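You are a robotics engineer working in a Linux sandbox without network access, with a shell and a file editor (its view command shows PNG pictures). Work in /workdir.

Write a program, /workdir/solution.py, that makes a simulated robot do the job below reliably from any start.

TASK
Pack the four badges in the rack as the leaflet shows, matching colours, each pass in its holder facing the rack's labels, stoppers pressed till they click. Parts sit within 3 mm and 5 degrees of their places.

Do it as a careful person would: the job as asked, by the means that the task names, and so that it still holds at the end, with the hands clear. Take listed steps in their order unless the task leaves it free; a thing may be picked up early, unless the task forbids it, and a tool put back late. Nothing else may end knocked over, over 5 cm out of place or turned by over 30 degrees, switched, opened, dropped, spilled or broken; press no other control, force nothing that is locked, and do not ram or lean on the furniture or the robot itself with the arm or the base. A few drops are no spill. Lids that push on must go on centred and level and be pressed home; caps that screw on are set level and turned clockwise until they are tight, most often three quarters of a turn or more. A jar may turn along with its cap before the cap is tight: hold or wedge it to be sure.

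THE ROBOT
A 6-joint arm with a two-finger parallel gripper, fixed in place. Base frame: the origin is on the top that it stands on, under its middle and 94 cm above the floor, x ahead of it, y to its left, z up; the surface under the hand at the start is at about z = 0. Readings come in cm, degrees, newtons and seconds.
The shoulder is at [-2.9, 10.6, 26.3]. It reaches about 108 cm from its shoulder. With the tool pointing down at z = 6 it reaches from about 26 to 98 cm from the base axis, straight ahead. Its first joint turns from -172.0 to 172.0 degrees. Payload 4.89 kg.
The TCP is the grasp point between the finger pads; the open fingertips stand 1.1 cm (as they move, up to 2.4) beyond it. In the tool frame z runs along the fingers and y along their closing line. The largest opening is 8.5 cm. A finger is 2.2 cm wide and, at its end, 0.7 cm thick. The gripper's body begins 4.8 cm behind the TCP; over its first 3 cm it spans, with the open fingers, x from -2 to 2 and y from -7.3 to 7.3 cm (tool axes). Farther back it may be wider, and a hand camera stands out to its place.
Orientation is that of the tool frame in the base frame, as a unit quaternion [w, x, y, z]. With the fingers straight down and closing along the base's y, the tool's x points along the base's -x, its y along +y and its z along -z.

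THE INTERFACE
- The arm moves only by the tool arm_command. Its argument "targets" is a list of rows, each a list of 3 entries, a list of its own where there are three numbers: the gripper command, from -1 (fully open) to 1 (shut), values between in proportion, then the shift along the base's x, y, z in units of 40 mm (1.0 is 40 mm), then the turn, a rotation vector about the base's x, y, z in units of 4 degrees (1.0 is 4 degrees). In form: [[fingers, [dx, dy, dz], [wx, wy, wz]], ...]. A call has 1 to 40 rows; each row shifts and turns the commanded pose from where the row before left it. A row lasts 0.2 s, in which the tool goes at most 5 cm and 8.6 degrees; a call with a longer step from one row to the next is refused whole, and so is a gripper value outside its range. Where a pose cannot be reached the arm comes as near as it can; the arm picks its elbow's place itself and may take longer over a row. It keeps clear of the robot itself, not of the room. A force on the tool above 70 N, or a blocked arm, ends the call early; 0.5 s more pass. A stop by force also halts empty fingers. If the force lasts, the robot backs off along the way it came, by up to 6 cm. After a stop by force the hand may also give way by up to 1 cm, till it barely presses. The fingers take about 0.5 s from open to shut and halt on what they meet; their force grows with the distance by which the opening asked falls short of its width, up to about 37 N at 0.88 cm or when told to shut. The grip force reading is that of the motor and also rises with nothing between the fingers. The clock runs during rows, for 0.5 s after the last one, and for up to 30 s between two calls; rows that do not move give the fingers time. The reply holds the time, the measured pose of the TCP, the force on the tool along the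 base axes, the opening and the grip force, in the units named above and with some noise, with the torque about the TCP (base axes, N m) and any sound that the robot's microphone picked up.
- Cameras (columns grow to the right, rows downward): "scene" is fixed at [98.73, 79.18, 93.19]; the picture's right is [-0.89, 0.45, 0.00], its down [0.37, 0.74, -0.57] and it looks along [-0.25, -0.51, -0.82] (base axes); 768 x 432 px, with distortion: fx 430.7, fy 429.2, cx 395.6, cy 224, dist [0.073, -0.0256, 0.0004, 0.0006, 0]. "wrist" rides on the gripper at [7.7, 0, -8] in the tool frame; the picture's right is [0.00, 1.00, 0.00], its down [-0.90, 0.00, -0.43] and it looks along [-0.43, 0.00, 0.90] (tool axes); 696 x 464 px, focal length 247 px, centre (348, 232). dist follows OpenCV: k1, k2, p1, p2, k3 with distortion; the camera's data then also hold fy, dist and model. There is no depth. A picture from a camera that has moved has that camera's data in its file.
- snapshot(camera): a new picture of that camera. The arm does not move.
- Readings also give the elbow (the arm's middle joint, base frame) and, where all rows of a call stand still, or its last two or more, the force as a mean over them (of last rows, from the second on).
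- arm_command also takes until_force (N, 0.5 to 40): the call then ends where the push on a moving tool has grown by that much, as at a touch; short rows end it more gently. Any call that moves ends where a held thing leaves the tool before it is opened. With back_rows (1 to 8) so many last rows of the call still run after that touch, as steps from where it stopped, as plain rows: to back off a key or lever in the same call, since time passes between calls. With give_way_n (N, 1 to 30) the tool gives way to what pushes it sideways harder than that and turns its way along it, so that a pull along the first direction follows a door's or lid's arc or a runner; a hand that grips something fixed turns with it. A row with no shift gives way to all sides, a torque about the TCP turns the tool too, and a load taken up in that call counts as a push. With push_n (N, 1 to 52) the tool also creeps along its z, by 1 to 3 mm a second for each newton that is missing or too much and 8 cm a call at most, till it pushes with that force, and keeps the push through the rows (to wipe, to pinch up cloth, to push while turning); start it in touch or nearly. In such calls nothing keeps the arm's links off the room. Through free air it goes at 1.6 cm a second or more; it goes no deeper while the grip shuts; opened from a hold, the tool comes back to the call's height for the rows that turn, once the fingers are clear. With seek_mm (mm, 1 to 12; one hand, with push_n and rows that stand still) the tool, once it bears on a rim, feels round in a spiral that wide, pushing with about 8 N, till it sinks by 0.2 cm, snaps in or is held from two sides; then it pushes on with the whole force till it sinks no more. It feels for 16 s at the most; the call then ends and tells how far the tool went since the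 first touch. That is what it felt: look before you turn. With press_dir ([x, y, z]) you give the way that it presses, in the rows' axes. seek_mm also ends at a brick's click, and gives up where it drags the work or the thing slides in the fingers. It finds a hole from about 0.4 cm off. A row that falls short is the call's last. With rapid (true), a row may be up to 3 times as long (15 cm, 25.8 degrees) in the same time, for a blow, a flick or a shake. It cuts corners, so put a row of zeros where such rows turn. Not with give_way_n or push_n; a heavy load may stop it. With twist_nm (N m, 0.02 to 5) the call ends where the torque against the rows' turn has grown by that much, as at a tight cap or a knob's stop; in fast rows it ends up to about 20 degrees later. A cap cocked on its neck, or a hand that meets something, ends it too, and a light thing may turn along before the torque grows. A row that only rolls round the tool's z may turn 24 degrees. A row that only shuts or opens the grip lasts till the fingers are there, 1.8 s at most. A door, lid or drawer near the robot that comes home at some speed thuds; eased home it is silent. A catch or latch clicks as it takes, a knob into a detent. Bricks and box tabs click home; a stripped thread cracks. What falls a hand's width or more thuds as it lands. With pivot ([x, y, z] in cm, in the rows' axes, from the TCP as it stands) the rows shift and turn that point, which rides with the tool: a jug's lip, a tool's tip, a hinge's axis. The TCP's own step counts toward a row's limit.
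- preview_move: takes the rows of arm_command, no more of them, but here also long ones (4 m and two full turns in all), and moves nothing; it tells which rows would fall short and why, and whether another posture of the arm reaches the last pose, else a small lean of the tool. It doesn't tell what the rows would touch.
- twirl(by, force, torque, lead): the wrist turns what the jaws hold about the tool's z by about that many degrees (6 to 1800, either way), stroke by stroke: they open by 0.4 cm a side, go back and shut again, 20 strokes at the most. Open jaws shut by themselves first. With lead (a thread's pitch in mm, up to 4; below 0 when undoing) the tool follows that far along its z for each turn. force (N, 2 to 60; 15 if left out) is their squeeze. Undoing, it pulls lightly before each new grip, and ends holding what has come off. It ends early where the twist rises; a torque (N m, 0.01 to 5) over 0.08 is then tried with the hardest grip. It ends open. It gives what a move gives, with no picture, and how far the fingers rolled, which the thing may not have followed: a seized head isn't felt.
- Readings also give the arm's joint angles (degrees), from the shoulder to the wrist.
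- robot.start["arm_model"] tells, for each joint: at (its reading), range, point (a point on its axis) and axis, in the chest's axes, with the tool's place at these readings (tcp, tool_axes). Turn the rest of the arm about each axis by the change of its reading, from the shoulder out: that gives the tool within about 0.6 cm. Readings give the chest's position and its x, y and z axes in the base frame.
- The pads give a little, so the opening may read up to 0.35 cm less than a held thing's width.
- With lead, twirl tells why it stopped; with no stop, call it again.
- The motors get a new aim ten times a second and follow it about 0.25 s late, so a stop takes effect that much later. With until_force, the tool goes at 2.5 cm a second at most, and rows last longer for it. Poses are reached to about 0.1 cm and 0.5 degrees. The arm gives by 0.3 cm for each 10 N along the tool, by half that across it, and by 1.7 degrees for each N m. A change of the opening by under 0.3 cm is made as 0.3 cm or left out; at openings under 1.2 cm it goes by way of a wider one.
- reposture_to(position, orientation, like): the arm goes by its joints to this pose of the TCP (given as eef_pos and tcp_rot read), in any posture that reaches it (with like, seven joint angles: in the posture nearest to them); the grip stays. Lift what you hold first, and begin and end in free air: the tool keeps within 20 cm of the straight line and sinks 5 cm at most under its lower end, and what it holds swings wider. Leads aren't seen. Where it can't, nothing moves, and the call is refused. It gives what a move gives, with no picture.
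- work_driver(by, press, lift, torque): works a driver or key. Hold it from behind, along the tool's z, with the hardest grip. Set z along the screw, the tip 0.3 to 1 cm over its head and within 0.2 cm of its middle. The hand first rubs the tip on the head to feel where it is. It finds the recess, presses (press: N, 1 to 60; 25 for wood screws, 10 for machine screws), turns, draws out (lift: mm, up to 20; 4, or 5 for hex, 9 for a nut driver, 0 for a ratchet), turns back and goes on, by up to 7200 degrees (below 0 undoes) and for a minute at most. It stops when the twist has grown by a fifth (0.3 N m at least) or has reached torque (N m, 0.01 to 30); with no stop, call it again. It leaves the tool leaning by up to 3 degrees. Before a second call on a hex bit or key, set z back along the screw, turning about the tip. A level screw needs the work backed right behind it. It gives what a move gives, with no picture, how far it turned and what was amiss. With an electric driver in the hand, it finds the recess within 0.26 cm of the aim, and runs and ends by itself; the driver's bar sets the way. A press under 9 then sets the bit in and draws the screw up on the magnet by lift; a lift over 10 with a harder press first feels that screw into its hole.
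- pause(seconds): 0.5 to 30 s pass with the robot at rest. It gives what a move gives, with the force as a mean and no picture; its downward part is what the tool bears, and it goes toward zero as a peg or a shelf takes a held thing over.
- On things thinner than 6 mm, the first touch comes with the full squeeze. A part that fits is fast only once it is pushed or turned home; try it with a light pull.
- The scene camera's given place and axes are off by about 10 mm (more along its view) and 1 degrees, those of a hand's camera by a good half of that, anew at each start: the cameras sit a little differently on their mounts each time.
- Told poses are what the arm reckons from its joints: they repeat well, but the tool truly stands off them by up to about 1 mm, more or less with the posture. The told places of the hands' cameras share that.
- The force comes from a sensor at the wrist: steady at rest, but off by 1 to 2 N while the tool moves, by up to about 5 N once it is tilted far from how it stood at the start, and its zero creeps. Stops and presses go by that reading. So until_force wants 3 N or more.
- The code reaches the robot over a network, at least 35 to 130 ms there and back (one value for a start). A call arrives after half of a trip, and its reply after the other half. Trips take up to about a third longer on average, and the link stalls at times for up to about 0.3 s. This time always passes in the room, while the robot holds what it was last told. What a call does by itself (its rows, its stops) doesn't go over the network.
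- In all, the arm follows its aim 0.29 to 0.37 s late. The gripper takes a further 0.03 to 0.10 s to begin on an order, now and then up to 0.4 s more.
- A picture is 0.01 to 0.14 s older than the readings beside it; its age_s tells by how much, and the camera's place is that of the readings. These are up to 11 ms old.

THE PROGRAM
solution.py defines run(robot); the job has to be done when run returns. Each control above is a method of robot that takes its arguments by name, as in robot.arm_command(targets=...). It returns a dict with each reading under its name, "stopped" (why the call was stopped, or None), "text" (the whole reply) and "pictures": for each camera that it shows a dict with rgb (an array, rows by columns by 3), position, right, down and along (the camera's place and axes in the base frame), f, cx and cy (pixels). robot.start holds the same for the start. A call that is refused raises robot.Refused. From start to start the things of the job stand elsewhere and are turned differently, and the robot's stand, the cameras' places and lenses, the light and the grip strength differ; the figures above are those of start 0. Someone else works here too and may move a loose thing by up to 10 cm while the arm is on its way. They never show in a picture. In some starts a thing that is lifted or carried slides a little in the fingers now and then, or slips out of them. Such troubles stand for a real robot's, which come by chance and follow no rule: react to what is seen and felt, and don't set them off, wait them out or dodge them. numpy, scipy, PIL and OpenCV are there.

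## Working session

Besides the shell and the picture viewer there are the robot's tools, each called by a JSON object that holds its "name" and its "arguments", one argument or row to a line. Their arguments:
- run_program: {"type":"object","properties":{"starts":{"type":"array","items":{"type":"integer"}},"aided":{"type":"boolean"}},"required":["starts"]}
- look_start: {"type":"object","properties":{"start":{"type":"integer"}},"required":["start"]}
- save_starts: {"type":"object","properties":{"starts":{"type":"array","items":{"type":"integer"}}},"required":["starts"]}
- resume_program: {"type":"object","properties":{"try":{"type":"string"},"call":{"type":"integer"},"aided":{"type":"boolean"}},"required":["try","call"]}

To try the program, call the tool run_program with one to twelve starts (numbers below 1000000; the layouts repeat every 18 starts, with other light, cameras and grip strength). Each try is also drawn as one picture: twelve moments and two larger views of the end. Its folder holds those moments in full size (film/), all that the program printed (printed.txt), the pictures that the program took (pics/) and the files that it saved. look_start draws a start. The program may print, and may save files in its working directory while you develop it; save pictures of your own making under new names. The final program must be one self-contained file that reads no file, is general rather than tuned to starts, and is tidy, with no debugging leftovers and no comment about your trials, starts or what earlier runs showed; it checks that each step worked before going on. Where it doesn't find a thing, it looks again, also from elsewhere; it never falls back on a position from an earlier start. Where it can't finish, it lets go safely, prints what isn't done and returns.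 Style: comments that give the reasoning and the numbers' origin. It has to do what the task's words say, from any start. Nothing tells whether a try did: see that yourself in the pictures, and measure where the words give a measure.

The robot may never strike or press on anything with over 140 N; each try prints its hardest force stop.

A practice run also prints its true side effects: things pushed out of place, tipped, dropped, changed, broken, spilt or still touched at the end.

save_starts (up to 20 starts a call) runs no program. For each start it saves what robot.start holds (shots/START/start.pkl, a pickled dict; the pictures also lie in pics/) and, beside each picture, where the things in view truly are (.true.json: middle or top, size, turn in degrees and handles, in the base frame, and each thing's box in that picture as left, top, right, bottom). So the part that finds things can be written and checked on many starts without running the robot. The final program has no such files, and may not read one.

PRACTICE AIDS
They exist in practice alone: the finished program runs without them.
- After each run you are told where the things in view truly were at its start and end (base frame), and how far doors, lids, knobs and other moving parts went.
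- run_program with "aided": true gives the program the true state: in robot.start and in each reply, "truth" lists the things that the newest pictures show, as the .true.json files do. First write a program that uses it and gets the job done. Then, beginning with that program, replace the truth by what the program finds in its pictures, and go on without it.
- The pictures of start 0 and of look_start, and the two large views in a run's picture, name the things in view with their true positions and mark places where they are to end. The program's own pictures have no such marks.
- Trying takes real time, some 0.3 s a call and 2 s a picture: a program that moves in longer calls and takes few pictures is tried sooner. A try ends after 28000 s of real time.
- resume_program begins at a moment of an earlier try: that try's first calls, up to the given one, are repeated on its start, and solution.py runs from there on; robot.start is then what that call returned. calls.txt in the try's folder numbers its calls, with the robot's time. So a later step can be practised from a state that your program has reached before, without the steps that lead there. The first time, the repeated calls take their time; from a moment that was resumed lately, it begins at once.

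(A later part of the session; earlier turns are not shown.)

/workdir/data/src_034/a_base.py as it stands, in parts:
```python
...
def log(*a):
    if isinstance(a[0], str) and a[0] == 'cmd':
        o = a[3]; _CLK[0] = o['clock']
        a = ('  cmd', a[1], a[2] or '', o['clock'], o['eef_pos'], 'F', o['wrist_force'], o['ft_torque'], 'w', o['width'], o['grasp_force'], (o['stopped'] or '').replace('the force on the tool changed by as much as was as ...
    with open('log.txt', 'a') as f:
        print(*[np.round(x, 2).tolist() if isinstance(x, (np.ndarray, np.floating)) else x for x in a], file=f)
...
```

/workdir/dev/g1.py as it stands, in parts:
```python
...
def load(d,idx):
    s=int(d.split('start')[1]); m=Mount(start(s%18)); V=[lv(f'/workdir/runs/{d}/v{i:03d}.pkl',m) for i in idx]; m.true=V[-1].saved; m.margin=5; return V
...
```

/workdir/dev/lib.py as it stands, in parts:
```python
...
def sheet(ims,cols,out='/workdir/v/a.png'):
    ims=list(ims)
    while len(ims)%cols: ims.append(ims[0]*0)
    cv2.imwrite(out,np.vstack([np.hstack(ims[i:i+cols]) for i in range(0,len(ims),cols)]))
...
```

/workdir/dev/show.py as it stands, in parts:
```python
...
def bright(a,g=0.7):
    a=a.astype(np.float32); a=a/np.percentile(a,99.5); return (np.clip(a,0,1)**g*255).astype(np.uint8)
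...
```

```bash
cd /workdir; sed -n 1,330p src/g_pack.py
```

```text
# -------------------------------------------------------------------------------- packing

CARRY = 26.5                            # a part's top over its pocket: the tallest clears the sleeves, the camera sees the rack
# Where to try, in cm along and across the pocket, as long as a part lands on a rim.
FEEL = [(0, 0), (0, 0), (0.3, 0), (-0.3, 0), (0, 0.2), (0, -0.2), (0.6, 0), (-0.6, 0), (1.0, 0), (-1.0, 0)]


class Packer:
    def __init__(self, robot):
        self.arm = Arm(robot)
        self.kit = Kit(self.arm)
        self.grasp = None               # the tool's pose in the frame of the thing that it holds
        self.origin = None              # where that thing was taken from

    def pocket(self, k, turned):
        return self.kit.rack @ shift(POCKET_X[k]) @ turn(z=turned)

    def plan(self, kind, pose, name, pockets, most):
        """(grasp, pocket, turn) with the least lean that serves both to take a part and to put it in."""
        room, hold = self.kit.room(name), kind.hold
        heights = (1.2 if kind is SLEEVE else RIM + hold.depth - hold.top, CARRY - hold.top)
        for pair in itertools.batched(grasps(hold, most), 2):
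            options = []
            for grasp in pair:
                way_in = [above(pose @ grasp, z) for z in (0, 2, 4)] + [raised(pose @ grasp, max(hold.top + 2, 6))]
                if room.admits(way_in, hold.opening):
                    roll = inverse(pose @ grasp)[5]
                    for k, turned in itertools.product(pockets, (0,) if kind in MARKS else (0, 180)):
                        tools = [self.pocket(k, turned) @ shift(z=z) @ grasp for z in heights]
                        if self.kit.room(name, k).admits(tools, hold.opening):
                            # The far pockets come first, since the arm would have to lean over the near ones.
                            way = abs(self.arm.joints[5] - roll) + abs(roll - inverse(tools[0])[5])
                            options.append((-reach_of(tools[0]) // 3, way, (grasp, k, turned)))
            if options:
                return min(options, key=lambda option: option[:2])[2]
        return None

    def hover(self, pose, grasp, hold):
        """Brings the open hand just over a grasp and takes a picture there."""
        _TAG[0] = 'hover'  #DBG
        self.arm.grip(hold.opening)
        self.arm.travel(above(pose @ grasp, hold.depth + 3), self.kit.room())
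        return self.arm.look()

    def take(self, pose, grasp, hold, slack):
        """Goes down on a thing and grips it; gives it up again if the width isn't right."""
        arm, tool = self.arm, pose @ grasp
        # Across a sleeve's width the jaws have only 0.1 cm to spare, so they feel their way over it.
        for _ in range(9 if hold.opening - hold.width < 0.5 else 1):
            arm.straight(above(tool, hold.depth + 2.5))
            torque = arm.reply["ft_torque"]
            if arrived := arm.straight(tool, step=0.3, until_force=5) or gap(arm.pose, tool)[0] < 0.2:
                break
            # The twist tells which finger has landed; the hand shifts that way.
            side = np.sign(np.cross(UP, np.subtract(arm.reply["ft_torque"], torque)) @ tool[:3, 1])
            log('! landed', side, arm.pose[2, 3] - tool[2, 3], np.subtract(arm.reply["ft_torque"], torque))  #DBG
            tool = tool @ shift(y=0.08 * side)
        if arrived:
            arm.grip(0)
        if not arrived or abs(arm.opening - hold.width) > min(slack, hold.width * 0.6):
            felt = f"the grip read {arm.opening} cm" if arrived else "the fingers landed on something"
            self.let_go(hold)
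            raise Lost(felt)
        # The pads line the thing up between them; in their plane it stays as it stood.
        move, spin = step_between(np.eye(4), inv(tool) @ arm.pose)
        self.grasp, arm.held = grasp @ shift(move[0], 0, move[2]) @ turn(y=spin[1]), arm.opening
        self.origin = pose

    def lift(self, kind):
        arm = self.arm
        _TAG[0] = 'gripped ' + kind.name; self.arm.look(); _HELD[:] = kind.name, self.grasp, kind.size[2]; tcheck('gripped', kind.name, self.arm.pose @ inv(self.grasp), kind.size[2])  #DBG
        arm.load = apply(inv(self.grasp), filled([kind.body], 2.5))
        if not arm.rise(max(kind.size[2] + 2, 6), step=1.5):
            raise Trouble(f"stopped while lifting: {arm.reply['stopped']}")

    def let_go(self, hold):
        _HELD[:] = []  #DBG
        self.arm.grip(hold.opening if hold.width > 1 else 1.6)
        self.arm.straight(above(self.arm.aim, hold.depth + 3))

    def bring(self, kind, k, turned):
        """Carries the held part over its pocket, and sees that the rack is still there."""
        arm, kit = self.arm, self.kit
        half_x, half_y, height = kind.size
        moved = np.inf
        for _ in range(4):
            arm.travel(self.pocket(k, turned) @ shift(z=CARRY - height) @ self.grasp, kit.room())
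            if moved < 1:
                return self.pocket(k, turned)
            held = [(arm.pose @ inv(self.grasp), [block(0, 0, half_x, half_y + 0.2, -0.5, height)])]
            _TAG[0] = 'over pocket'  #DBG
            seen = confirm(arm.look(), RACK, kit.rack, kit.rack_hiders(held))
            tcheck('carried', kind.name, arm.pose @ inv(self.grasp), height)  #DBG
            if seen is not None:
                kit.rack = seen
                return self.pocket(k, turned)
            moved = kit.study_rack()
        raise Trouble("the rack does not stay in its place")

    def put(self, place, x, y, z, step=0.5, force=6):
        """Moves the held part's foot to a spot in the place's frame, or to a touch; returns the height it got to."""
        self.arm.straight(place @ shift(x, y, z) @ self.grasp, step, until_force=force)
        log('   foot', (x, y, z), apply(inv(place) @ self.arm.pose @ inv(self.grasp), (0, 0, 0)))  #DBG
        return self.foot()

    def enter(self, place, y, rim, depth, firm=4):
        """Lowers the held part past a rim, feeling round if it lands on it; returns the x that worked."""
        for attempt, (dx, dy) in enumerate(FEEL):
            if self.put(place, dx, y + dy, rim + 2.0) > rim + 2.5:
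                raise Trouble("something is in the way over the pocket")
            foot = self.put(place, dx, y + dy, rim - depth, 0.15, force=4)
            if rim - depth + 0.15 <= foot < rim - 0.15:     # in the rim's chamfer, which will centre it
                foot = self.put(place, dx, y + dy, rim - depth - 0.3, 0.15, force=firm)
            if foot < rim - depth + 0.15:
                return dx
            self.arm.rise(1.2)
            if attempt == 0:
                self.gauge(place, rim)
        raise Trouble("the part would not go in")

    def gauge(self, place, rim):
        """Sets the held part down on the rim's front wall, to feel how far it has slid in the fingers."""
        self.put(place, 0, 0.9, rim + 2.0)
        foot = self.put(place, 0, 0.9, rim - 0.4, 0.15, force=4)
        log('! gauge', foot - rim)  #DBG
        if foot > rim + 0.1:
            self.grasp = raised(self.grasp, foot - rim)
        self.arm.rise(1.0)

    def insert_sleeve(self, place):
        x = self.enter(place, 0, 4.0, 1.0, firm=15)
        if not 0.9 < self.put(place, x / 2, 0, 0.4, 0.2, force=12) < 3.0:
            raise Trouble("the sleeve did not come down on its pocket's floor")

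    def insert_bundle(self, place):
        # The gripped plate lies 0.1 behind the bundle's middle.
        x = self.enter(place, -0.1, RIM, 1.0)
        foot = RIM + 0.25 + BUNDLE.hold.depth - BUNDLE.hold.top
        if self.put(place, x, -0.1, foot, 0.4, force=5) > foot + 0.3:
            raise Trouble("the bundle stuck in its sleeve")

    def insert_pass(self, place):
        """The holder's slot is 0.18 wide and the holder has 0.25 of play, so the slot can't be aimed
        at.  The pass goes down in front of the holder's plate, backs up to it and follows it in."""
        self.enter(place, 0.45, RIM, 2.0)
        for x in (0, 0.25, -0.25, 0.5, -0.5, 0.8, -0.8):
            self.put(place, x, 0.3, 10.6)
            self.put(place, x, -0.18, 10.6, 0.2)
            if self.put(place, x, -0.18, 8.6, 0.12, force=3.5) < 8.8:
                break
            self.put(place, x, -0.18, 10.6)
        else:
            raise Trouble("the pass did not find its holder's slot")
        foot = RIM + 0.25 + PASS.hold.depth - PASS.hold.top
        self.put(place, x, 0.05, 8.3, 0.2, force=3.5)
        if self.put(place, x, 0.05, foot, 0.25, force=3.5) > foot + 0.3:
            raise Trouble("the pass stuck in its holder")
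        # The holder may have landed 0.35 off the middle.  The pass, with 0.14 of play in it, shoves it back.
        for x in (0.12, -0.12, 0):
            self.put(place, x, 0.05, foot, 0.1, force=3.5)

    def insert_stopper(self, place):
        """Returns whether it clicked; that takes about 20 N."""
        self.enter(place, 0, RIM, 0.35, firm=10)
        self.arm.rise(-2.0, 0.12, until_force=28)
        return bool(self.arm.reply.get("heard"))

    def press(self, opening, height, force):
        """Lowers the empty fingertips to a height, or until they press with a force; returns how low they got."""
        def tips():
            return apply(arm.pose, [(x, 0, finger_tip(opening)) for x in (-1.1, 1.1)])[:, 2].min()

        arm = self.arm
        arm.grip(opening)
        start = arm.aim
        arm.rise(height - tips(), 0.25, until_force=force)
        reached = tips()
        log('   pressed', reached, arm.reply.get('heard'))  #DBG
        arm.straight(start)
        return reached

    def foot(self):
        """The height of the held part's foot, or of where it would be."""
        return (self.arm.pose @ inv(self.grasp))[2, 3]

    def insert(self, kind, k, turned):
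        """Gets the held part into its place at pocket k; returns whether something clicked."""
        method = (self.insert_sleeve, self.insert_bundle, self.insert_pass, self.insert_stopper)[STEPS.index(kind)]
        for tries_left in (2, 1, 0):
            place = self.bring(kind, k, turned)
            try:
                return method(place)
            except Lost:
                # From so low a part can only have fallen into its place.
                if self.foot() > {SLEEVE: 3.5, PASS: 9.0}.get(kind, RIM - 0.2):
                    raise
                return False
            except Trouble as trouble:
                log('! insert', trouble)  #DBG
                self.arm.rise(CARRY - kind.size[2] - self.foot(), step=1)
                if not tries_left:
                    raise
                self.kit.study_rack()

    def install(self, kind, k, turned):
        """Puts the held part in at pocket k, lets go of it, and feels that it has gone all the way down."""
        clicked = self.insert(kind, k, turned)
        self.let_go(kind.hold)
        # Half open, the fingertips bear on a sleeve's walls; shut, they fit between them.
        opening, top, force = {SLEEVE: (1.2, RIM, 12), STOPPER: (0, RIM + 1.1, 30)}.get(kind, (0, RIM, 6))
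        if not (clicked or any(self.press(opening, top - 0.3 - force / 30, force) < top + 0.3 for _ in range(2))):
            raise Stuck(f"a {kind.name} stands too high in its place")
        self.kit.packed[k] += 1
        _TAG[0] = 'placed ' + kind.name; self.arm.look(); tcheck(f'placed {bool(clicked)}', kind.name, self.pocket(k, turned) @ shift(z={SLEEVE: 1.2, BUNDLE: 1.5, PASS: 1.9, STOPPER: 12.2}[kind]), kind.size[2])  #DBG

    def pack_from(self, kind):
        """Takes one more part from its stand to the rack."""
        kit, stand = self.kit, self.kit.stands[kind]
        if not stand.studied:
            kit.study(kind)
        open_pockets = [k for k in range(4) if kit.packed[k] == STEPS.index(kind)]

        def plan(slot, most):
            pockets = [k for k in open_pockets if stand.parts[slot][0] in (None, kit.labels[k])]
            return self.plan(kind, stand.part(slot), (kind, slot), pockets, most)

        slots = sorted(stand.parts, key=lambda slot: reach_of(stand.part(slot)))
        slot, chosen = next(((slot, found) for slot in slots if (found := plan(slot, 30))), (None, None))
        if not chosen:
            if len(slots) < 4 and any(self.pull_nearer(stand, lambda: all(plan(slot, most) for slot in slots[::-1]))
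                                      for most in (20, 30)):
                return
            slot, chosen = next(((slot, found) for slot in slots if (found := plan(slot, 55))), (None, None))
        if not chosen:
            raise Trouble(f"no {kind.name} is within reach")
        grasp, k, turned = chosen
        log('== take', kind.name, slot, stand.parts[slot], 'pocket', k, 'lean', np.degrees(np.arccos(-grasp[2, 2])))  #DBG
        stray = Stray(kind, stand.parts[slot][0])
        try:
            self.take_at(stand, inv(stand.pose) @ stand.part(slot), grasp, kind.hold, 0.12)
            del stand.parts[slot]
            self.lift(kind)
            self.install(kind, k, turned)
        except Lost:
            stand.parts.pop(slot, None)
            self.look_for(stray)
            raise

    def look_for(self, stray):
        """Finds a part that the hand has just lost or set down."""
        _HELD[:] = []; log('! lost', self.arm.pose[:3, 3], [(t['name'][:12], t['centre'], t['tilt']) for t in _TRUTH[0] or [] if t['tilt'] > 4])  #DBG
        spot = self.arm.pose[:3, 3]
        self.arm.rise(np.clip(22 - spot[2], 0, 8))
        if stray not in self.kit.strays:
            self.kit.strays.append(stray)
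        self.kit.track_down(stray, spot)

    def pack_stray(self, stray):
        """Takes a fallen part to the rack, or first stands it up.  Returns False if no grip serves."""
        kit, kind, stray.fresh = self.kit, stray.kind, False
        pockets = [k for k in range(4) if kit.packed[k] == STEPS.index(kind) and stray.colour in (None, kit.labels[k])]

        def plan(pose):
            return self.plan(kind, pose, stray, pockets, 55)

        chosen = plan(stray.pose)
        if not chosen:
            return self.stand_up(stray, plan)
        grasp, k, turned = chosen
        log('== take stray', kind.name, 'pocket', k, 'lean', np.degrees(np.arccos(-grasp[2, 2])))  #DBG
        try:
            self.take_stray(stray, grasp, kind.hold, 0.12)
            self.install(kind, k, turned)
        except Lost:
            self.look_for(stray)
            raise
        return True

    def take_stray(self, stray, grasp, hold, slack):
        self.hover(stray.pose, grasp, hold)
        self.take(stray.pose, grasp, hold, slack)
        self.kit.strays.remove(stray)
        self.lift(stray.kind)

    def berths(self, stray, plan):
        """Places to stand a fallen part up in, from which plan(pose) finds a grip on its top."""
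        kit = self.kit
        if stray.kind is SLEEVE:
            return list(filter(plan, itertools.islice(kit.handy_places(stray, 5, 2), 64)))
        # A flat part stands in the gap between two slots of the sleeves' empty stand, and leans either way.
        kit.study(SLEEVE)
        gaps = [kit.stands[SLEEVE].pose @ shift(0, y, 1.0) @ turn(z=side) for y in (0, -3.8, 3.8) for side in (-90, 90)]
        ways = [(place, [lean for lean in (-20, 20) if plan(place @ turn(x=lean))]) for place in gaps]
        # Where only one way will do, it is set down with a bias to that side.
        return [place @ turn(x=0.3 * sum(leans)) for count in (2, 1) for place, leans in ways if len(leans) == count]

    def beds(self, stray):
        """Places to lay a fallen part down in the open: on either face, and a sleeve on either side too."""
        half_x, half_y, height = stray.kind.size
        rests = {SLEEVE: (0, 180, 90, 270), BUNDLE: (0, 180), PASS: ()}[stray.kind]
        for place, rest in itertools.product(itertools.islice(self.kit.handy_places(stray, 6, 7), 240), rests):
            yield place @ shift(0, height / 2, half_x if rest % 180 else half_y) @ turn(x=90) @ turn(z=rest)

    def stand_up(self, stray, plan):
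        """Stands a fallen part up; if no grip serves for that, lays it where one does.  Returns whether it could."""
        def serves(pose, grasp, hold):
            tool = pose @ grasp
            return room.admits([tool, above(tool, 2), above(tool, 4.5), raised(tool, 9)], hold.opening, 0.05)

        def moves(places):
            return ((place, pick) for place in places for pick in picks if serves(place, *pick))

        room, grips = self.kit.room(stray), list(grasps_fallen(stray.kind))
        picks = [grip for grip in grips if serves(stray.pose, *grip)]
        log('! picks', len(picks))  #DBG
        if not picks:
            return False
        berths = self.berths(stray, plan)
        room = self.kit.room(stray)
        berth, pick = next(moves(berths), (None, None))
        if not pick:
            onward = [grip for grip in grips if any(serves(place, *grip) for place in berths)]
            log('! onward', len(berths), len(onward))  #DBG
            beds = (bed for bed in self.beds(stray) if any(serves(bed, *grip) for grip in onward))
            berth, pick = next(moves(beds), (None, None))
        if not pick:
            return False
        log('== stand up', stray.kind.name, berth[:3, 3], berth[2, 2], 'grasp', pick[0][:3, 3], 'lean', np.degrees(np.arccos(-pick[0][2, 2])))  #DBG
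```

```bash
cd /workdir; sed -n 330,600p src/g_pack.py
```

```text
        log('== stand up', stray.kind.name, berth[:3, 3], berth[2, 2], 'grasp', pick[0][:3, 3], 'lean', np.degrees(np.arccos(-pick[0][2, 2])))  #DBG
        try:
            self.take_stray(stray, *pick, 0.5)
            self.set_down(berth)
            _TAG[0] = 'set down'; self.arm.look(); tcheck('set', stray.kind.name, self.arm.pose @ inv(self.grasp), stray.kind.size[2])  #DBG
            self.let_go(pick[1])
            stray.pose = berth
        except Lost as loss:
            print("Setback:", loss)
        self.look_for(stray)
        return True

    def set_down(self, berth):
        """Lowers the held part to a touch; if it lands on a gap's wall, it tries to either side."""
        arm = self.arm
        arm.travel(raised(berth @ self.grasp, 5), self.kit.room())
        for aside in (0, 0.4, -0.4, 0.8, -0.8):
            tool = berth @ shift(y=aside) @ self.grasp
            arm.straight(raised(tool, 3))
            arm.straight(raised(tool, -0.4), step=0.3, until_force=4)
            log('! set down', aside, arm.pose[2, 3] - tool[2, 3])  #DBG
            if arm.pose[2, 3] < tool[2, 3] + 1:
                return
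            arm.rise(1)

    def take_at(self, stand, where, grasp, hold, slack):
        """Takes a part of a stand, at a pose in the stand's frame, having seen that the stand is still there."""
        view = self.hover(stand.pose @ where, grasp, hold)
        seen = confirm(view, stand.kind.stand, stand.pose, self.kit.stand_hiders(stand))
        if seen is not None:
            stand.pose = seen
        elif self.kit.study(stand.kind) > 1:
            raise Trouble(f"the stand of the {stand.kind.name}s has been moved")
        else:
            self.hover(stand.pose @ where, grasp, hold)
        if hold is stand.kind.hold: tcheck('to take', stand.kind.name, stand.pose @ where, stand.kind.size[2])  #DBG
        self.take(stand.pose @ where, grasp, hold, slack)

    def pull_nearer(self, stand, good):
        """Slides a stand the shortest free way to where good() holds.  Returns whether it did."""
        start = stand.pose
        inward = np.degrees(np.arctan2(*(SHOULDER - start[:3, 3])[1::-1]))
        moves = itertools.product(range(2, 19, 2), range(-60, 61, 20), range(-75, 76, 15))
        for length, bearing, spin in sorted(moves, key=lambda m: m[0] + abs(m[1]) / 60 + abs(m[2]) / 8):
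            goal = shift(*apply(turn(z=inward + bearing), (length, 0, 0))) @ start @ turn(z=spin)
            if self.slides_freely(stand, goal):
                stand.pose = goal
                fine = good()
                stand.pose = start
                if fine and self.slide(stand, goal):
                    stand.home = start if stand.home is None else stand.home
                    return True
        return False

    def slides_freely(self, stand, goal):
        kind = stand.kind
        room = self.kit.room(kind, *((kind, slot) for slot in stand.parts))
        rim = filled([block(0, 0, *kind.base, 1.5, 1.5)], 1.5)
        gaps = [room.distance(apply(between(stand.pose, goal, t), rim)).min() for t in np.linspace(0, 1, 9)]
        return min(gaps) > min(1.0, gaps[0] - 0.1) and self.kit.on_table(apply(goal, corners_of(*block(0, 0, 3, 3, 0, 0))))

    def slide(self, stand, goal):
        """Slides a stand by an empty slot's wall.  Returns False if there is no such grip."""
        kind, start = stand.kind, stand.pose
        rooms = []
        for stand.pose in (goal, between(start, goal, 0.5), start):
            rooms.append((stand.pose, self.kit.room(kind)))
        for grasp, (x, y) in itertools.product(grasps(kind.handle, 50), set(kind.slots) - set(stand.parts)):
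            grasp = shift(x, y + np.sign(y) * kind.handle_offset) @ grasp
            if (all(room.admits([pose @ grasp, raised(pose @ grasp, 4.5)], kind.handle.opening) for pose, room in rooms)
                    and abs(inverse(start @ grasp)[5] - inverse(goal @ grasp)[5]) < 120):
                break
        else:
            return False
        log('== slide', kind.name, xyy(inv(start) @ goal), (x, y), 'lean', np.degrees(np.arccos(-grasp[2, 2])))  #DBG
        self.take_at(stand, np.eye(4), grasp, kind.handle, 0.3)
        rows = 1 + int(max(np.divide(gap(stand.pose, goal), (0.5, 2))))
        self.arm.follow([between(stand.pose, goal, (k + 1) / rows) @ self.grasp for k in range(rows)], until_force=12)
        reached = self.arm.pose @ inv(self.grasp)
        stand.pose = flat(*reached[:2, 3], yaw_of(reached))
        log('! slid', xyy(inv(goal) @ reached), self.arm.reply['stopped'] and 'stopped')  #DBG
        self.arm.grip(kind.handle.opening)
        self.let_go(kind.handle)
        return True

    def pack_stopper(self):
        """Takes one more stopper to the rack; the farthest pocket, which is the hardest to serve, has first pick."""
        kit = self.kit
        if not kit.stoppers:
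            kit.seek_stoppers()
        pockets = sorted((k for k in range(4) if kit.packed[k] == 3), key=lambda k: -reach_of(self.pocket(k, 0)))
        plans = ((n, self.plan(STOPPER, pose, (STOPPER, n), [k], most))
                 for k in pockets for most in (0, 10, 20, 35) for n, pose in enumerate(kit.stoppers))
        n, chosen = next((plan for plan in plans if plan[1]), (0, None))
        if not chosen:
            return self.fetch_stopper(n, pockets[0])
        grasp, k, turned = chosen
        log('== take stopper', xyy(kit.stoppers[n]), 'pocket', k, 'lean', np.degrees(np.arccos(-grasp[2, 2])))  #DBG
        self.take_stopper(n, grasp, STOPPER.hold, 0.12)
        try:
            self.install(STOPPER, k, turned)
        except Lost:
            below = flat(*self.arm.pose[:2, 3], 0)
            kit.spot_stoppers(kit.look_over(below), below, 22)
            raise

    @contextlib.contextmanager
    def at_stopper(self, n, grasp, hold):
        """Hovers over a stopper and gives its exact pose; if the work on it fails, looks where it went."""
        kit = self.kit
        view = self.hover(kit.stoppers[n], grasp, hold)
        pose = kit.stoppers.pop(n)
        fit = locate([view], STOPPER_HEAD, pose, 1.5, 10, lambda _: kit.hiders(), wooden=False)
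        log('stopper check', xyy(inv(pose) @ fit.pose), fit.support)  #DBG
        try:
            if fit.support < FOUND:
                raise Trouble("a stopper is not where it was")
            tcheck('to take', 'stopper', fit.pose, 1.7)  #DBG
            yield fit.pose
        except Trouble:
            if not self.arm.held:
                kit.spot_stoppers(kit.look_over(pose), pose, 14)
            raise

    def take_stopper(self, n, grasp, hold, slack):
        with self.at_stopper(n, grasp, hold) as pose:
            self.take(pose, grasp, hold, slack)
            self.lift(STOPPER)

    def roomiest(self, n, options, spare):
        """Of (cost, grasp, hold) for a stopper, the (grasp, hold) that best keeps the arm clear; or None."""
        pose, room, merits = self.kit.stoppers[n], self.kit.room((STOPPER, n)), []
        for cost, grasp, hold in options:
            if room.admits([pose @ grasp, raised(pose @ grasp, 6)], hold.opening, spare):
                merits.append((min(room.clearance(inverse(pose @ grasp), hold.opening), 0.75) - cost, (grasp, hold)))
        log('roomiest', len(merits), max([m[0] for m in merits], default=0))  #DBG
        return max(merits, key=lambda merit: merit[0], default=(0, None))[1]

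    def drag_stopper(self, n):
        """Draws a stopper that no grip reaches nearer, with the shut fingertips pressing on its near end."""
        arm, kit, pose = self.arm, self.kit, self.kit.stoppers[n]
        end = min((shift(x, 0, STOPPER.hold.top) for x in (-3.9, 3.9)), key=lambda end: reach_of(pose @ end))
        inward = (SHOULDER - apply(pose @ end, (0, 0, 0))) * (1, 1, 0)
        outward = np.degrees(np.arctan2(-inward[1], -inward[0])) - yaw_of(pose)
        hold = Hold(STOPPER.hold.top, 0, 0, 0)
        # The hand leans away from the robot, so the lower finger's outer edge is what touches.
        touches = [(abs(skew) / 400, end @ turn(z=outward + skew) @ turn(y=-lean) @ turn(z=90 * side) @ DOWN
                    @ shift(0, -0.7 * side, -finger_tip(0)), hold)
                   for skew in range(-30, 31, 10) for lean in range(20, 56, 5) for side in (-1, 1)]
        spare = -0.25                   # as a last resort, it uses up what the arm's model has in hand
        grasp, _ = self.roomiest(n, touches, spare) or (None, None)
        stroke = shift(*inward * 2 / np.linalg.norm(inward))    # the fingertips slide too: it follows by 0.4 cm
        if grasp is None or not kit.room((STOPPER, n)).admits([stroke @ pose @ grasp], 0, spare):
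            raise Trouble("a stopper lies out of reach")
        log('== drag stopper', xyy(pose), 'lean', np.degrees(np.arccos(-grasp[2, 2])))  #DBG
        with self.at_stopper(n, grasp, hold) as pose:
            arm.straight(raised(pose @ grasp, 1))
            if not arm.straight(raised(pose @ grasp, -0.5), step=0.1, until_force=4):
                arm.straight(stroke @ arm.aim, step=0.3, until_force=15)
            arm.rise(4)
        kit.spot_stoppers(kit.look_over(pose), pose, 10)

    def fetch_stopper(self, n, k):
        """Takes a stopper that lies far off or hemmed in by any grip, and lays it where pocket k can be served."""
        kit, pose, room = self.kit, self.kit.stoppers[n], self.kit.room((STOPPER, n))
        # Farther off its middle than 2 cm, a skew grip would squeeze it out of the fingers.
        chosen = self.roomiest(n, (
            (abs(skew) / 400 + abs(x) / 40 + (1 + grasp[2, 2]) / 3, shift(x) @ turn(z=skew) @ grasp,
             STOPPER.hold._replace(opening=4.0 + abs(skew) / 13))
            for x in (0, -2, 2) for skew in range(-30, 31, 15) for grasp in grasps(STOPPER.hold, 55)), 0.05)
        if not chosen:
            return self.drag_stopper(n)
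        grasp, hold = chosen
        for goal in kit.free_places(pose, 6, 4, (STOPPER, n)):
            if (room.admits([goal @ grasp, raised(goal @ grasp, 6)], hold.opening, 0.5)
                    and room.admits([raised(goal, z) @ next(grasps(STOPPER.hold, 0)) for z in (1.5, 12)], 8.5, 1.5)
                    and self.plan(STOPPER, goal, (STOPPER, n), [k], 35)):
                break
        else:
            raise Trouble("there is no free place to lay a stopper")
        log('== fetch stopper', xyy(pose), 'to', xyy(goal), xyy(grasp), 'lean', np.degrees(np.arccos(-grasp[2, 2])))  #DBG
        self.take_stopper(n, grasp, hold, 1.2)
        self.arm.travel(raised(goal @ self.grasp, 5), kit.room())
        self.put(goal, 0, 0, -0.2, 0.3, force=4)
        self.let_go(hold)
        kit.spot_stoppers(kit.look_over(goal), goal, 8)

    def restore(self, stand):
        """Slides an emptied stand back to where it was pulled from."""
        if not self.slide(stand, stand.home):
            print(f"Not done: the stand of the {stand.kind.name}s could not be put back.")
        elif gap(stand.pose, stand.home)[0] > 2:
            raise Trouble("a stand stopped short of its place")
        stand.home = None

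    def advance(self):
        kit, kind = self.kit, STEPS[min(self.kit.packed)]
        away = [stand for stand in kit.stands.values() if stand.home is not None and not stand.parts]
        if any(stray.fresh and self.pack_stray(stray) for stray in list(kit.strays)):
            return
        if kit.strays and not kit.stands[kind].parts:
            # With its neighbours gone, a part may be easier to see and to grip.
            stray = min(kit.strays, key=lambda stray: stray.searches)
            stray.searches += 1
            if stray.searches > 2:
                raise Stuck(f"a {kind.name} has fallen where it can't be found or gripped")
            kit.track_down(stray, stray.spot)
        elif away:
            self.restore(away[0])
        elif kind is STOPPER:
            self.pack_stopper()
        else:
            self.pack_from(kind)

    def pack(self):
        self.kit.explore()
        effort = collections.Counter()  # spent on each part: a setback counts three times as much as a step
        while min(self.kit.packed) < 4:
            effort[sum(self.kit.packed)] += 1
            try:
                self.advance()
            except Trouble as trouble:
                _HELD[:] = []; log('! setback', trouble); _TAG[0] = 'setback'; self.arm.look(); log('! truth', [(t['name'][:12], t['centre'], t['tilt']) for t in _TRUTH[0] or [] if t['tilt'] > 4])  #DBG
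                if self.arm.held:
                    raise
                effort[sum(self.kit.packed)] += 2
                print("Setback:", trouble)
            if max(effort.values()) > 18:
                raise Stuck("too many tries at one part")

    def withdraw(self):
        """Sets down what the hand still holds where it came from, and takes the hand clear."""
        arm = self.arm
        with contextlib.suppress(Trouble):
            if arm.held:
                arm.travel(raised(self.origin @ self.grasp, 14), self.kit.room())
                self.put(self.origin, 0, 0, 0, 0.3, force=4)
                self.let_go(SLEEVE.hold)
        with contextlib.suppress(Trouble):
            high = perch(arm.pose, 30)
            if high is not None:
                arm.travel(forward(high)[0], self.kit.room())

    def report(self):
        for k, done in enumerate(self.kit.packed):
            if done < 4:
                print(f"Not done: badge {k + 1} of 4 lacks its", ", ".join(kind.name for kind in STEPS[done:]))
        if min(self.kit.packed) == 4:
            print("All four badges are packed.")


def run(robot):
    packer = Packer(robot)
    _P[0] = packer  #DBG
    try:
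        packer.pack()
    except (Trouble, Stuck) as trouble:
        log('TROUBLE', trouble)  #DBG
        _TAG[0] = 'trouble'; packer.arm.look(); log('! truth', [(t['name'][:12], t['centre'], t['tilt']) for t in _TRUTH[0] or [] if t['tilt'] > 4])  #DBG
        print("Stopped:", trouble)
    packer.withdraw()
    packer.report()
    _TAG[0] = 'end'; packer.kit.rack is None or packer.kit.look_at(packer.kit.rack[:3, 3], yaw_of(packer.kit.rack) - 90, 12, 42, span=32 * packer.kit.rack[:3, 0]); log('cpu', time.process_time())  #DBG
```

```bash
cd /workdir; cat dev/lf.py dev/lf2.py dev/lib.py dev/ed.py dev/lg.py; ls; ls -d tries/* 2>/dev/null | tail -30
```

```text
from g1 import *
def first(d):
    V=load(d,range(0,18)); st=next(v for v in V if v.tag.startswith(('study','hover'))); V=[v for v in V if v.tag in ('survey','high','low')]
    V[0].mount.true=st.saved; return V,kit_of(st)
if __name__=='__main__':
    V,kit=first(sys.argv[1]); c=apply(kit.leaflet@LEAFLET_LEAN,(0,0,15))
    V=sorted(V,key=lambda v:-v.shows(apply(kit.leaflet,LEAFLET.points)).mean())[:6]
    sheet([crop(v,c,30,460,[(LEAFLET,kit.leaflet)]) for v in V],3)
from g1 import *
import multiprocessing as mp
BOARD=[block(0,-0.3,20,0.2,1,29)]
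def one(d):
    cv2.setNumThreads(1)
    fs=sorted(glob.glob(f'/workdir/runs/{d}/v[0-9]*.pkl')); m=Mount(start(int(d.split('start')[1])%18)); last=lv(fs[-1],m); m.true=last.saved; m.margin=5; L=last.state['leaflet']; out=''; prev={}; mv=[]
    for i,f in enumerate(fs[:110]):
        v=lv(f,m); H=[(L@LEAFLET_LEAN,BOARD)]
        mt=match_edges(v,LEAFLET,L,3,H)
        if mt is None or len(mt.points)<50: out+='.'
        else:
            e=np.abs(misfit(mt,L)[0]); out+=str(min(9,int(10*(mt.weight*(e<2)).mean())))
    return d,out
D=[d.split('/')[-1] for d in sorted(glob.glob('/workdir/runs/03[1-5]*'))]
with mp.Pool(2) as P:
    for d,o in P.imap(one,D): print(d.replace('_start',':').ljust(7),o[:7],o[7:15],o[15:].rstrip('.'))
import sys,pickle,json,glob,time
sys.path.insert(0,'/workdir'); sys.path.insert(0,'/workdir/dev')
import build
exec(compile(build.build(),'sol','exec'))
from show import bright,mont,img
np.set_printoptions(precision=2,suppress=True,linewidth=200)
def start(s): return pickle.load(open(f'/workdir/shots/{s}/start.pkl','rb'))
def truth(s): return json.load(open(f'/workdir/shots/{s}/pics/000_scene.true.json'))['things']
def ldv(f,m,w=None):
    o=pickle.load(open(f,'rb')); return View(o['pictures']['wrist'],o.get('width',8.5) if w is None else w,m)
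def draw(v,items,sc=2,crop=None,hiders=(),mask=False):
    im=cv2.resize(bright(v.rgb[:,:,::-1]),None,fx=sc,fy=sc,interpolation=cv2.INTER_CUBIC)
    for shape,pose in items:
        P=apply(pose,shape.points); P=P[v.shows(P,[(pose,shape.blocks),*hiders])]
        for q in (v.project(P)+0.5)*sc-0.5: cv2.circle(im,(int(round(q[0]*16)),int(round(q[1]*16))),14,(255,0,255),-1,cv2.LINE_AA,4)
    if mask:
        c,_=cv2.findContours(cv2.resize(v.free,None,fx=sc,fy=sc,interpolation=0),cv2.RETR_LIST,cv2.CHAIN_APPROX_SIMPLE); cv2.drawContours(im,c,-1,(0,255,0),1)
    if crop: im=im[int(crop[1]*sc):int(crop[3]*sc),int(crop[0]*sc):int(crop[2]*sc)]
    return im
def sheet(ims,cols,out='/workdir/v/a.png'):
    ims=list(ims)
    while len(ims)%cols: ims.append(ims[0]*0)
    cv2.imwrite(out,np.vstack([np.hstack(ims[i:i+cols]) for i in range(0,len(ims),cols)]))
def xyy(T): return np.array([T[0,3],T[1,3],yaw_of(T)])
def mount4():
    m=Mount(start(4)); _a=np.radians(25.45)
    m.true=m.told@turn(-0.259,0.655,0.139); m.true[:3,3]+=[-0.517,-0.179,-0.78]; m.margin=4; return m
def lv(f,m):
    o=pickle.load(open(f,'rb')); p=dict(o['picture']); p['rgb']=cv2.imdecode(p['rgb'],1)
    v=View(p,o['width'],m); v.truth=o['truth']; v.tag=o['tag']; v.saved=o['mount']; v.state=o.get('state'); return v
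def views(d,m): return [lv(f,m) for f in sorted(glob.glob(f'/workdir/{d}/v[0-9]*.pkl'))]
def dm(m): 
    e=inv(m.told)@m.true; return np.r_[e[:3,3],Rotation.from_matrix(e[:3,:3]).as_rotvec(degrees=True)]
def tparts(T,kind):
    out=[]
    for t in T:
        k=[k for k in ('stopper','sleeve','bundle','pass') if k in t['name']][0]
        if k==kind: out.append(shift(t['centre'][0],t['centre'][1],t['foot_top_z'][0])@turn(z=t['yaw']+180))
    return out
def tstand(s,kind):
    T=tparts(truth(s),kind); c=T[0].copy(); c[:3,3]=np.mean([t[:3,3] for t in T],0); c[2,3]=0; return c
def err(a,b):
    e=xyy(inv(b)@a); e[2]=(e[2]+90)%180-90; return e

class NoArm: pass
def kit_of(v):
    s=v.state; k=Kit(NoArm()); k.arm.mount=v.mount; k.rack,k.leaflet,k.stoppers,k.packed,k.labels=s['rack'],s['leaflet'],s['stoppers'],s['packed'],s['labels']
    for K in STEPS[:3]:
        if K.name in s['stands']: k.stands[K]=Stand(K,s['stands'][K.name][0]); k.stands[K].parts=s['stands'][K.name][1]
    return k
def run_views(d):
    s=int(d.split('start')[1]); f=sorted(glob.glob(f'/workdir/runs/{d}/v[0-9]*.pkl')); m=Mount(start(s%18)); V=[lv(x,m) for x in f]
    m.true=V[-1].saved; m.margin=5; return V
_kit_of=kit_of
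def kit_of(v,strays=False):
    k=_kit_of(v)
    if strays:
        for n,c,p in v.state.get('strays',[]): s=Stray({K.name:K for K in STEPS}[n],c); s.pose=p; k.strays.append(s)
    return k
def sub(f,a,b,n=1):
    f='/workdir/src/'+f; t=open(f).read(); assert t.count(a)>=1,(f,a); assert n==0 or t.count(a)==1,('many',f,a); open(f,'w').write(t.replace(a,b))
def between(f,a,b,new):
    f='/workdir/src/'+f; t=open(f).read(); i=t.index(a); j=t.index(b,i); open(f,'w').write(t[:i]+new+t[j:])
import sys,re,glob
# compact log: one line per part
d=glob.glob(f'/workdir/runs/{sys.argv[1]}*')
for dd in sorted(d):
  print('#',dd.split('/')[-1]); out=''
  for l in open(dd+'/log.txt'):
    l=l.strip().replace(', ',',').replace('-0.0,','0,').replace('0.0,','0,').replace(',0.0]',',0]').replace(',-0.0]',',0]')
    l=re.sub(r'(?<![0-9])0\.','.',l)
    m=re.match(r'TRUE (to take|gripped|carried|placed\w*( True| False)?|\S+) .* off (\S+) yaw (\S+) tilt (\S+)',l)
    if l.startswith('=='): out+='\n'+l[3:].replace('pocket ','p').replace('lean ','L').replace('take ','')
    elif m and m[1][0] in 'tgcp': out+=f' {m[1][0]}{"!" if m[2]==" True" else ""}{m[3]}{(float(m[4])+90)%180-90:.1f}'+(f'T{m[5]}' if m[5] not in '01' else '')
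    elif l.startswith(('check','stopper check')): out+=' S'+l.split()[-1][:3]
    elif l.startswith('foot'): out+='.'
    elif l.startswith(('TROUBLE','hues','studied','labels','low cal','!')): out+='\n'+l
  print(out)
build.py
data
dev
pics
runs
shots
solution.py
src
start0
v
```

```bash
cd /workdir; ls runs | tr '\n' ' '; cat dev/g1.py; cat dev/show.py; python - <<'E'
import json
print(json.dumps(json.load(open('/workdir/shots/14/pics/000_scene.true.json')))[:1500])
E
```

```text
002_start4 003_start4 004_start4 005_start4 006_start4 007_start4 008_start4 009_start4 010_start4 011_start4 012_start0 012_start1 012_start2 012_start3 012_start4 012_start5 012_start6 012_start7 012_start8 013_start10 013_start11 013_start12 013_start13 013_start14 013_start15 013_start16 013_start17 013_start9 014_start0 014_start1 014_start2 014_start3 014_start4 014_start5 014_start6 014_start7 014_start8 015_start10 015_start11 015_start12 015_start13 015_start14 015_start15 015_start16 015_start17 015_start9 016_start4 017_start4 018_start4 019_start4 020_start0 020_start1 020_start12 020_start6 021_start0 022_start0 023_start7 024_start7 025_start7 026_start7 027_start7 028_start14 028_start3 028_start5 028_start9 029_start3 030_start3 031_start20 031_start23 031_start26 031_start27 031_start29 031_start31 032_start18 032_start19 032_start22 032_start24 032_start28 032_start30 032_start32 032_start33 032_start34 032_start35 033_start36 033_start37 033_start39 033_start40 033_start42 033_start47 033_start48 033_start50 034_start0 034_start1 034_start2 034_start4 034_start5 034_start6 035_start1 035_start10 035_start2 035_start7 035_start8 from fl import *
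def episodes(run):
    """(dir, views, truth of the stray, state) for each track_down"""
    out=[]
    for d in sorted(glob.glob(f'/workdir/runs/{run}*')):
        d=d.split('/')[-1]; cur=None
        for l in open(f'/workdir/runs/{d}/log.txt'):
            if l.startswith('look'):
                w=l.split()
                if w[2]=='track':
                    if cur is None or cur['new']: cur=dict(d=d,kind=w[3],v=[],fits=[],new=False); out.append(cur)
                    cur['v'].append(int(w[1]))
                else: cur=None
            elif l.startswith('! tracked') and cur:
                w=l.split(); n=int(w[2]); vec=[np.array(ast.literal_eval(x)) for x in re.findall(r'\[.*?\]',l)]
                if cur['fits'] and n<=cur['fits'][-1][0]:
                    old=cur; cur=dict(d=d,kind=old['kind'],v=old['v'][-n:],fits=[],new=False); old['v']=old['v'][:-n]; out.append(cur)
                cur['fits'].append((n,float(w[3]),*vec))
    return out
def load(d,idx):
    s=int(d.split('start')[1]); m=Mount(start(s%18)); V=[lv(f'/workdir/runs/{d}/v{i:03d}.pkl',m) for i in idx]; m.true=V[-1].saved; m.margin=5; return V
def fitpose(e,k=-1):
    n,mer,c,z,y=e['fits'][k]; K={K.name:K for K in STEPS}[e['kind']]; return pose_of(c,[np.cross(y,z),y,z])@shift(z=-K.size[2]/2)
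if __name__=='__main__':
    E=episodes('035')
    for i,e in enumerate(E): print(i,e['d'],e['v'][:1],len(e['v']),[(f[0],f[1]) for f in e['fits']])
import sys,pickle,cv2,numpy as np
def img(f,cam='wrist'):
    if f.endswith('.png'): return cv2.imread(f)
    o=pickle.load(open(f,'rb')); return o['pictures'][cam]['rgb'][:,:,::-1].copy()
def bright(a,g=0.7):
    a=a.astype(np.float32); a=a/np.percentile(a,99.5); return (np.clip(a,0,1)**g*255).astype(np.uint8)
def mont(ims,cols,out,sc=1,crop=None,rot=False):
    L=[]
    for a in ims:
        if crop: a=a[crop[1]:crop[3],crop[0]:crop[2]]
        if rot: a=a[::-1,::-1]
        L.append(cv2.resize(bright(a),None,fx=sc,fy=sc,interpolation=cv2.INTER_CUBIC))
    while len(L)%cols: L.append(L[0]*0)
    cv2.imwrite(out,np.vstack([np.hstack(L[i:i+cols]) for i in range(0,len(L),cols)]))
{"time_s": 0.0, "things": [{"name": "clear badge sleeve", "centre": [93.0, 7.1, 6.8], "size": [8.4, 2.1, 11.6], "yaw": 134.0, "tilt": 0, "foot_top_z": [1.0, 12.6], "box": [360, 119, 378, 165]}, {"name": "orange lanyard bundle", "centre": [28.3, 48.5, 6.2], "size": [7.4, 1.3, 10.4], "yaw": 98.0, "tilt": 0, "foot_top_z": [1.0, 11.4], "box": [555, 327, 570, 376]}, {"name": "visitor pass", "centre": [49.6, 38.0, 5.3], "size": [5.4, 0.1, 8.6], "yaw": 120.0, "tilt": 2, "foot_top_z": [1.0, 9.6], "box": [476, 262, 485, 298]}, {"name": "clear badge sleeve", "centre": [85.6, 14.7, 6.8], "size": [8.4, 2.1, 11.6], "yaw": 134.0, "tilt": 0, "foot_top_z": [1.0, 12.6], "box": [373, 142, 392, 191]}, {"name": "black lanyard bundle", "centre": [36.6, 49.6, 6.2], "size": [7.4, 1.3, 10.4], "yaw": 98.0, "tilt": 0, "foot_top_z": [1.0, 11.4], "box": [515, 317, 528, 366]}, {"name": "staff pass", "centre": [44.5, 34.9, 5.3], "size": [5.4, 0.1, 8.6], "yaw": 120.0, "tilt": 2, "foot_top_z":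 [1.0, 9.6], "box": [501, 261, 511, 295]}, {"name": "clear badge sleeve", "centre": [87.5, 1.8, 6.8], "size": [8.4, 2.1, 11.6], "yaw": 134.0, "tilt": 0, "foot_top_z": [1.0, 12.6], "box": [387, 112, 404, 159]}, {"name": "blue lanyard bundle", "centre": [26.9, 58.0, 6.2], "size": [7.4, 1.3, 10.4], "yaw": 98.0, "tilt": 0, "foot_top_z": [1.0, 11.4], "box": [549, 368, 566, 420]}, {"name": "contractor pass", "centre": [53.5, 31.4, 5.3], "size": [5.4, 0.1, 8.6], "yaw": 120.0, "tilt": 2, "foot_top_z": [1.0, 9.6], "box": [470, 
```

```bash
cd /workdir/dev; cat > t1.py <<'E'
from g1 import *
for d in ('032_start32','033_start50'):
    V=load(d,range(0,18))
    print(d,[ (v.tag, v.tool[:3,3].round().tolist()) for v in V])
    print([l for l in open(f'/workdir/runs/{d}/log.txt') if l.startswith('leaflet')])
V=load('032_start32',range(0,16))
sheet([cv2.resize(bright(v.rgb[:,:,::-1]),None,fx=0.55,fy=0.55) for v in V],4)
E
python t1.py; python - <<'E'
import json
print(set(t['name'] for t in json.load(open('/workdir/shots/14/pics/000_scene.true.json'))['things']))
E
```

```text
032_start32 [('survey', [6.0, 52.0, 58.0]), ('survey', [32.0, 45.0, 58.0]), ('survey', [51.0, 26.0, 58.0]), ('survey', [58.0, 0.0, 58.0]), ('survey', [51.0, -26.0, 58.0]), ('survey', [32.0, -45.0, 58.0]), ('survey', [6.0, -52.0, 58.0]), ('high', [67.0, 38.0, 32.0]), ('high', [67.0, 38.0, 32.0]), ('high', [67.0, 38.0, 32.0]), ('high', [67.0, 38.0, 32.0]), ('low', [62.0, 44.0, 17.0]), ('low', [62.0, 44.0, 17.0]), ('low', [62.0, 44.0, 17.0]), ('low', [62.0, 44.0, 17.0]), ('study sleeve', [93.0, 8.0, 24.0]), ('study sleeve', [88.0, -1.0, 24.0]), ('hover', [80.0, 9.0, 18.0])]
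['leaflet [-1.94, 31.49, -170.56] [0.14, 0.17, 0.19, 0.16, 0.11, 0.5, 0.23, 0.12, 0.16, 0.13]\n', 'leaflet [2.1, -31.47, 9.37] [0.39, 0.22, 0.1, 0.12, 0.17, 0.16, 0.18, 0.16, 0.17, 0.2]\n']
033_start50 [('survey', [6.0, 52.0, 58.0]), ('survey', [32.0, 45.0, 58.0]), ('survey', [51.0, 26.0, 58.0]), ('survey', [58.0, -0.0, 58.0]), ('survey', [51.0, -26.0, 58.0]), ('survey', [32.0, -45.0, 58.0]), ('survey', [6.0, -52.0, 58.0]), ('high', [68.0, 39.0, 32.0]), ('high', [68.0, 39.0, 32.0]), ('high', [68.0, 39.0, 32.0]), ('high', [68.0, 39.0, 32.0]), ('low', [62.0, 44.0, 17.0]), ('low', [62.0, 44.0, 17.0]), ('low', [62.0, 44.0, 17.0]), ('low', [62.0, 44.0, 17.0]), ('study sleeve', [93.0, 8.0, 25.0]), ('study sleeve', [73.0, 3.0, 19.0]), ('hover', [80.0, 9.0, 18.0])]
['leaflet [-1.99, 31.49, -170.46] [0.3, 0.26, 0.27, 0.33, 0.28, 0.57, 0.28, 0.16, 0.14, 0.19]\n', 'leaflet [2.09, -31.42, 9.52] [0.51, 0.27, 0.18, 0.15, 0.21, 0.32, 0.29, 0.26, 0.28, 0.27]\n']
{'visitor pass', 'press pass', 'sleeve stopper', 'clear badge sleeve', 'green lanyard bundle', 'black lanyard bundle', 'staff pass', 'orange lanyard bundle', 'blue lanyard bundle', 'contractor pass'}
```

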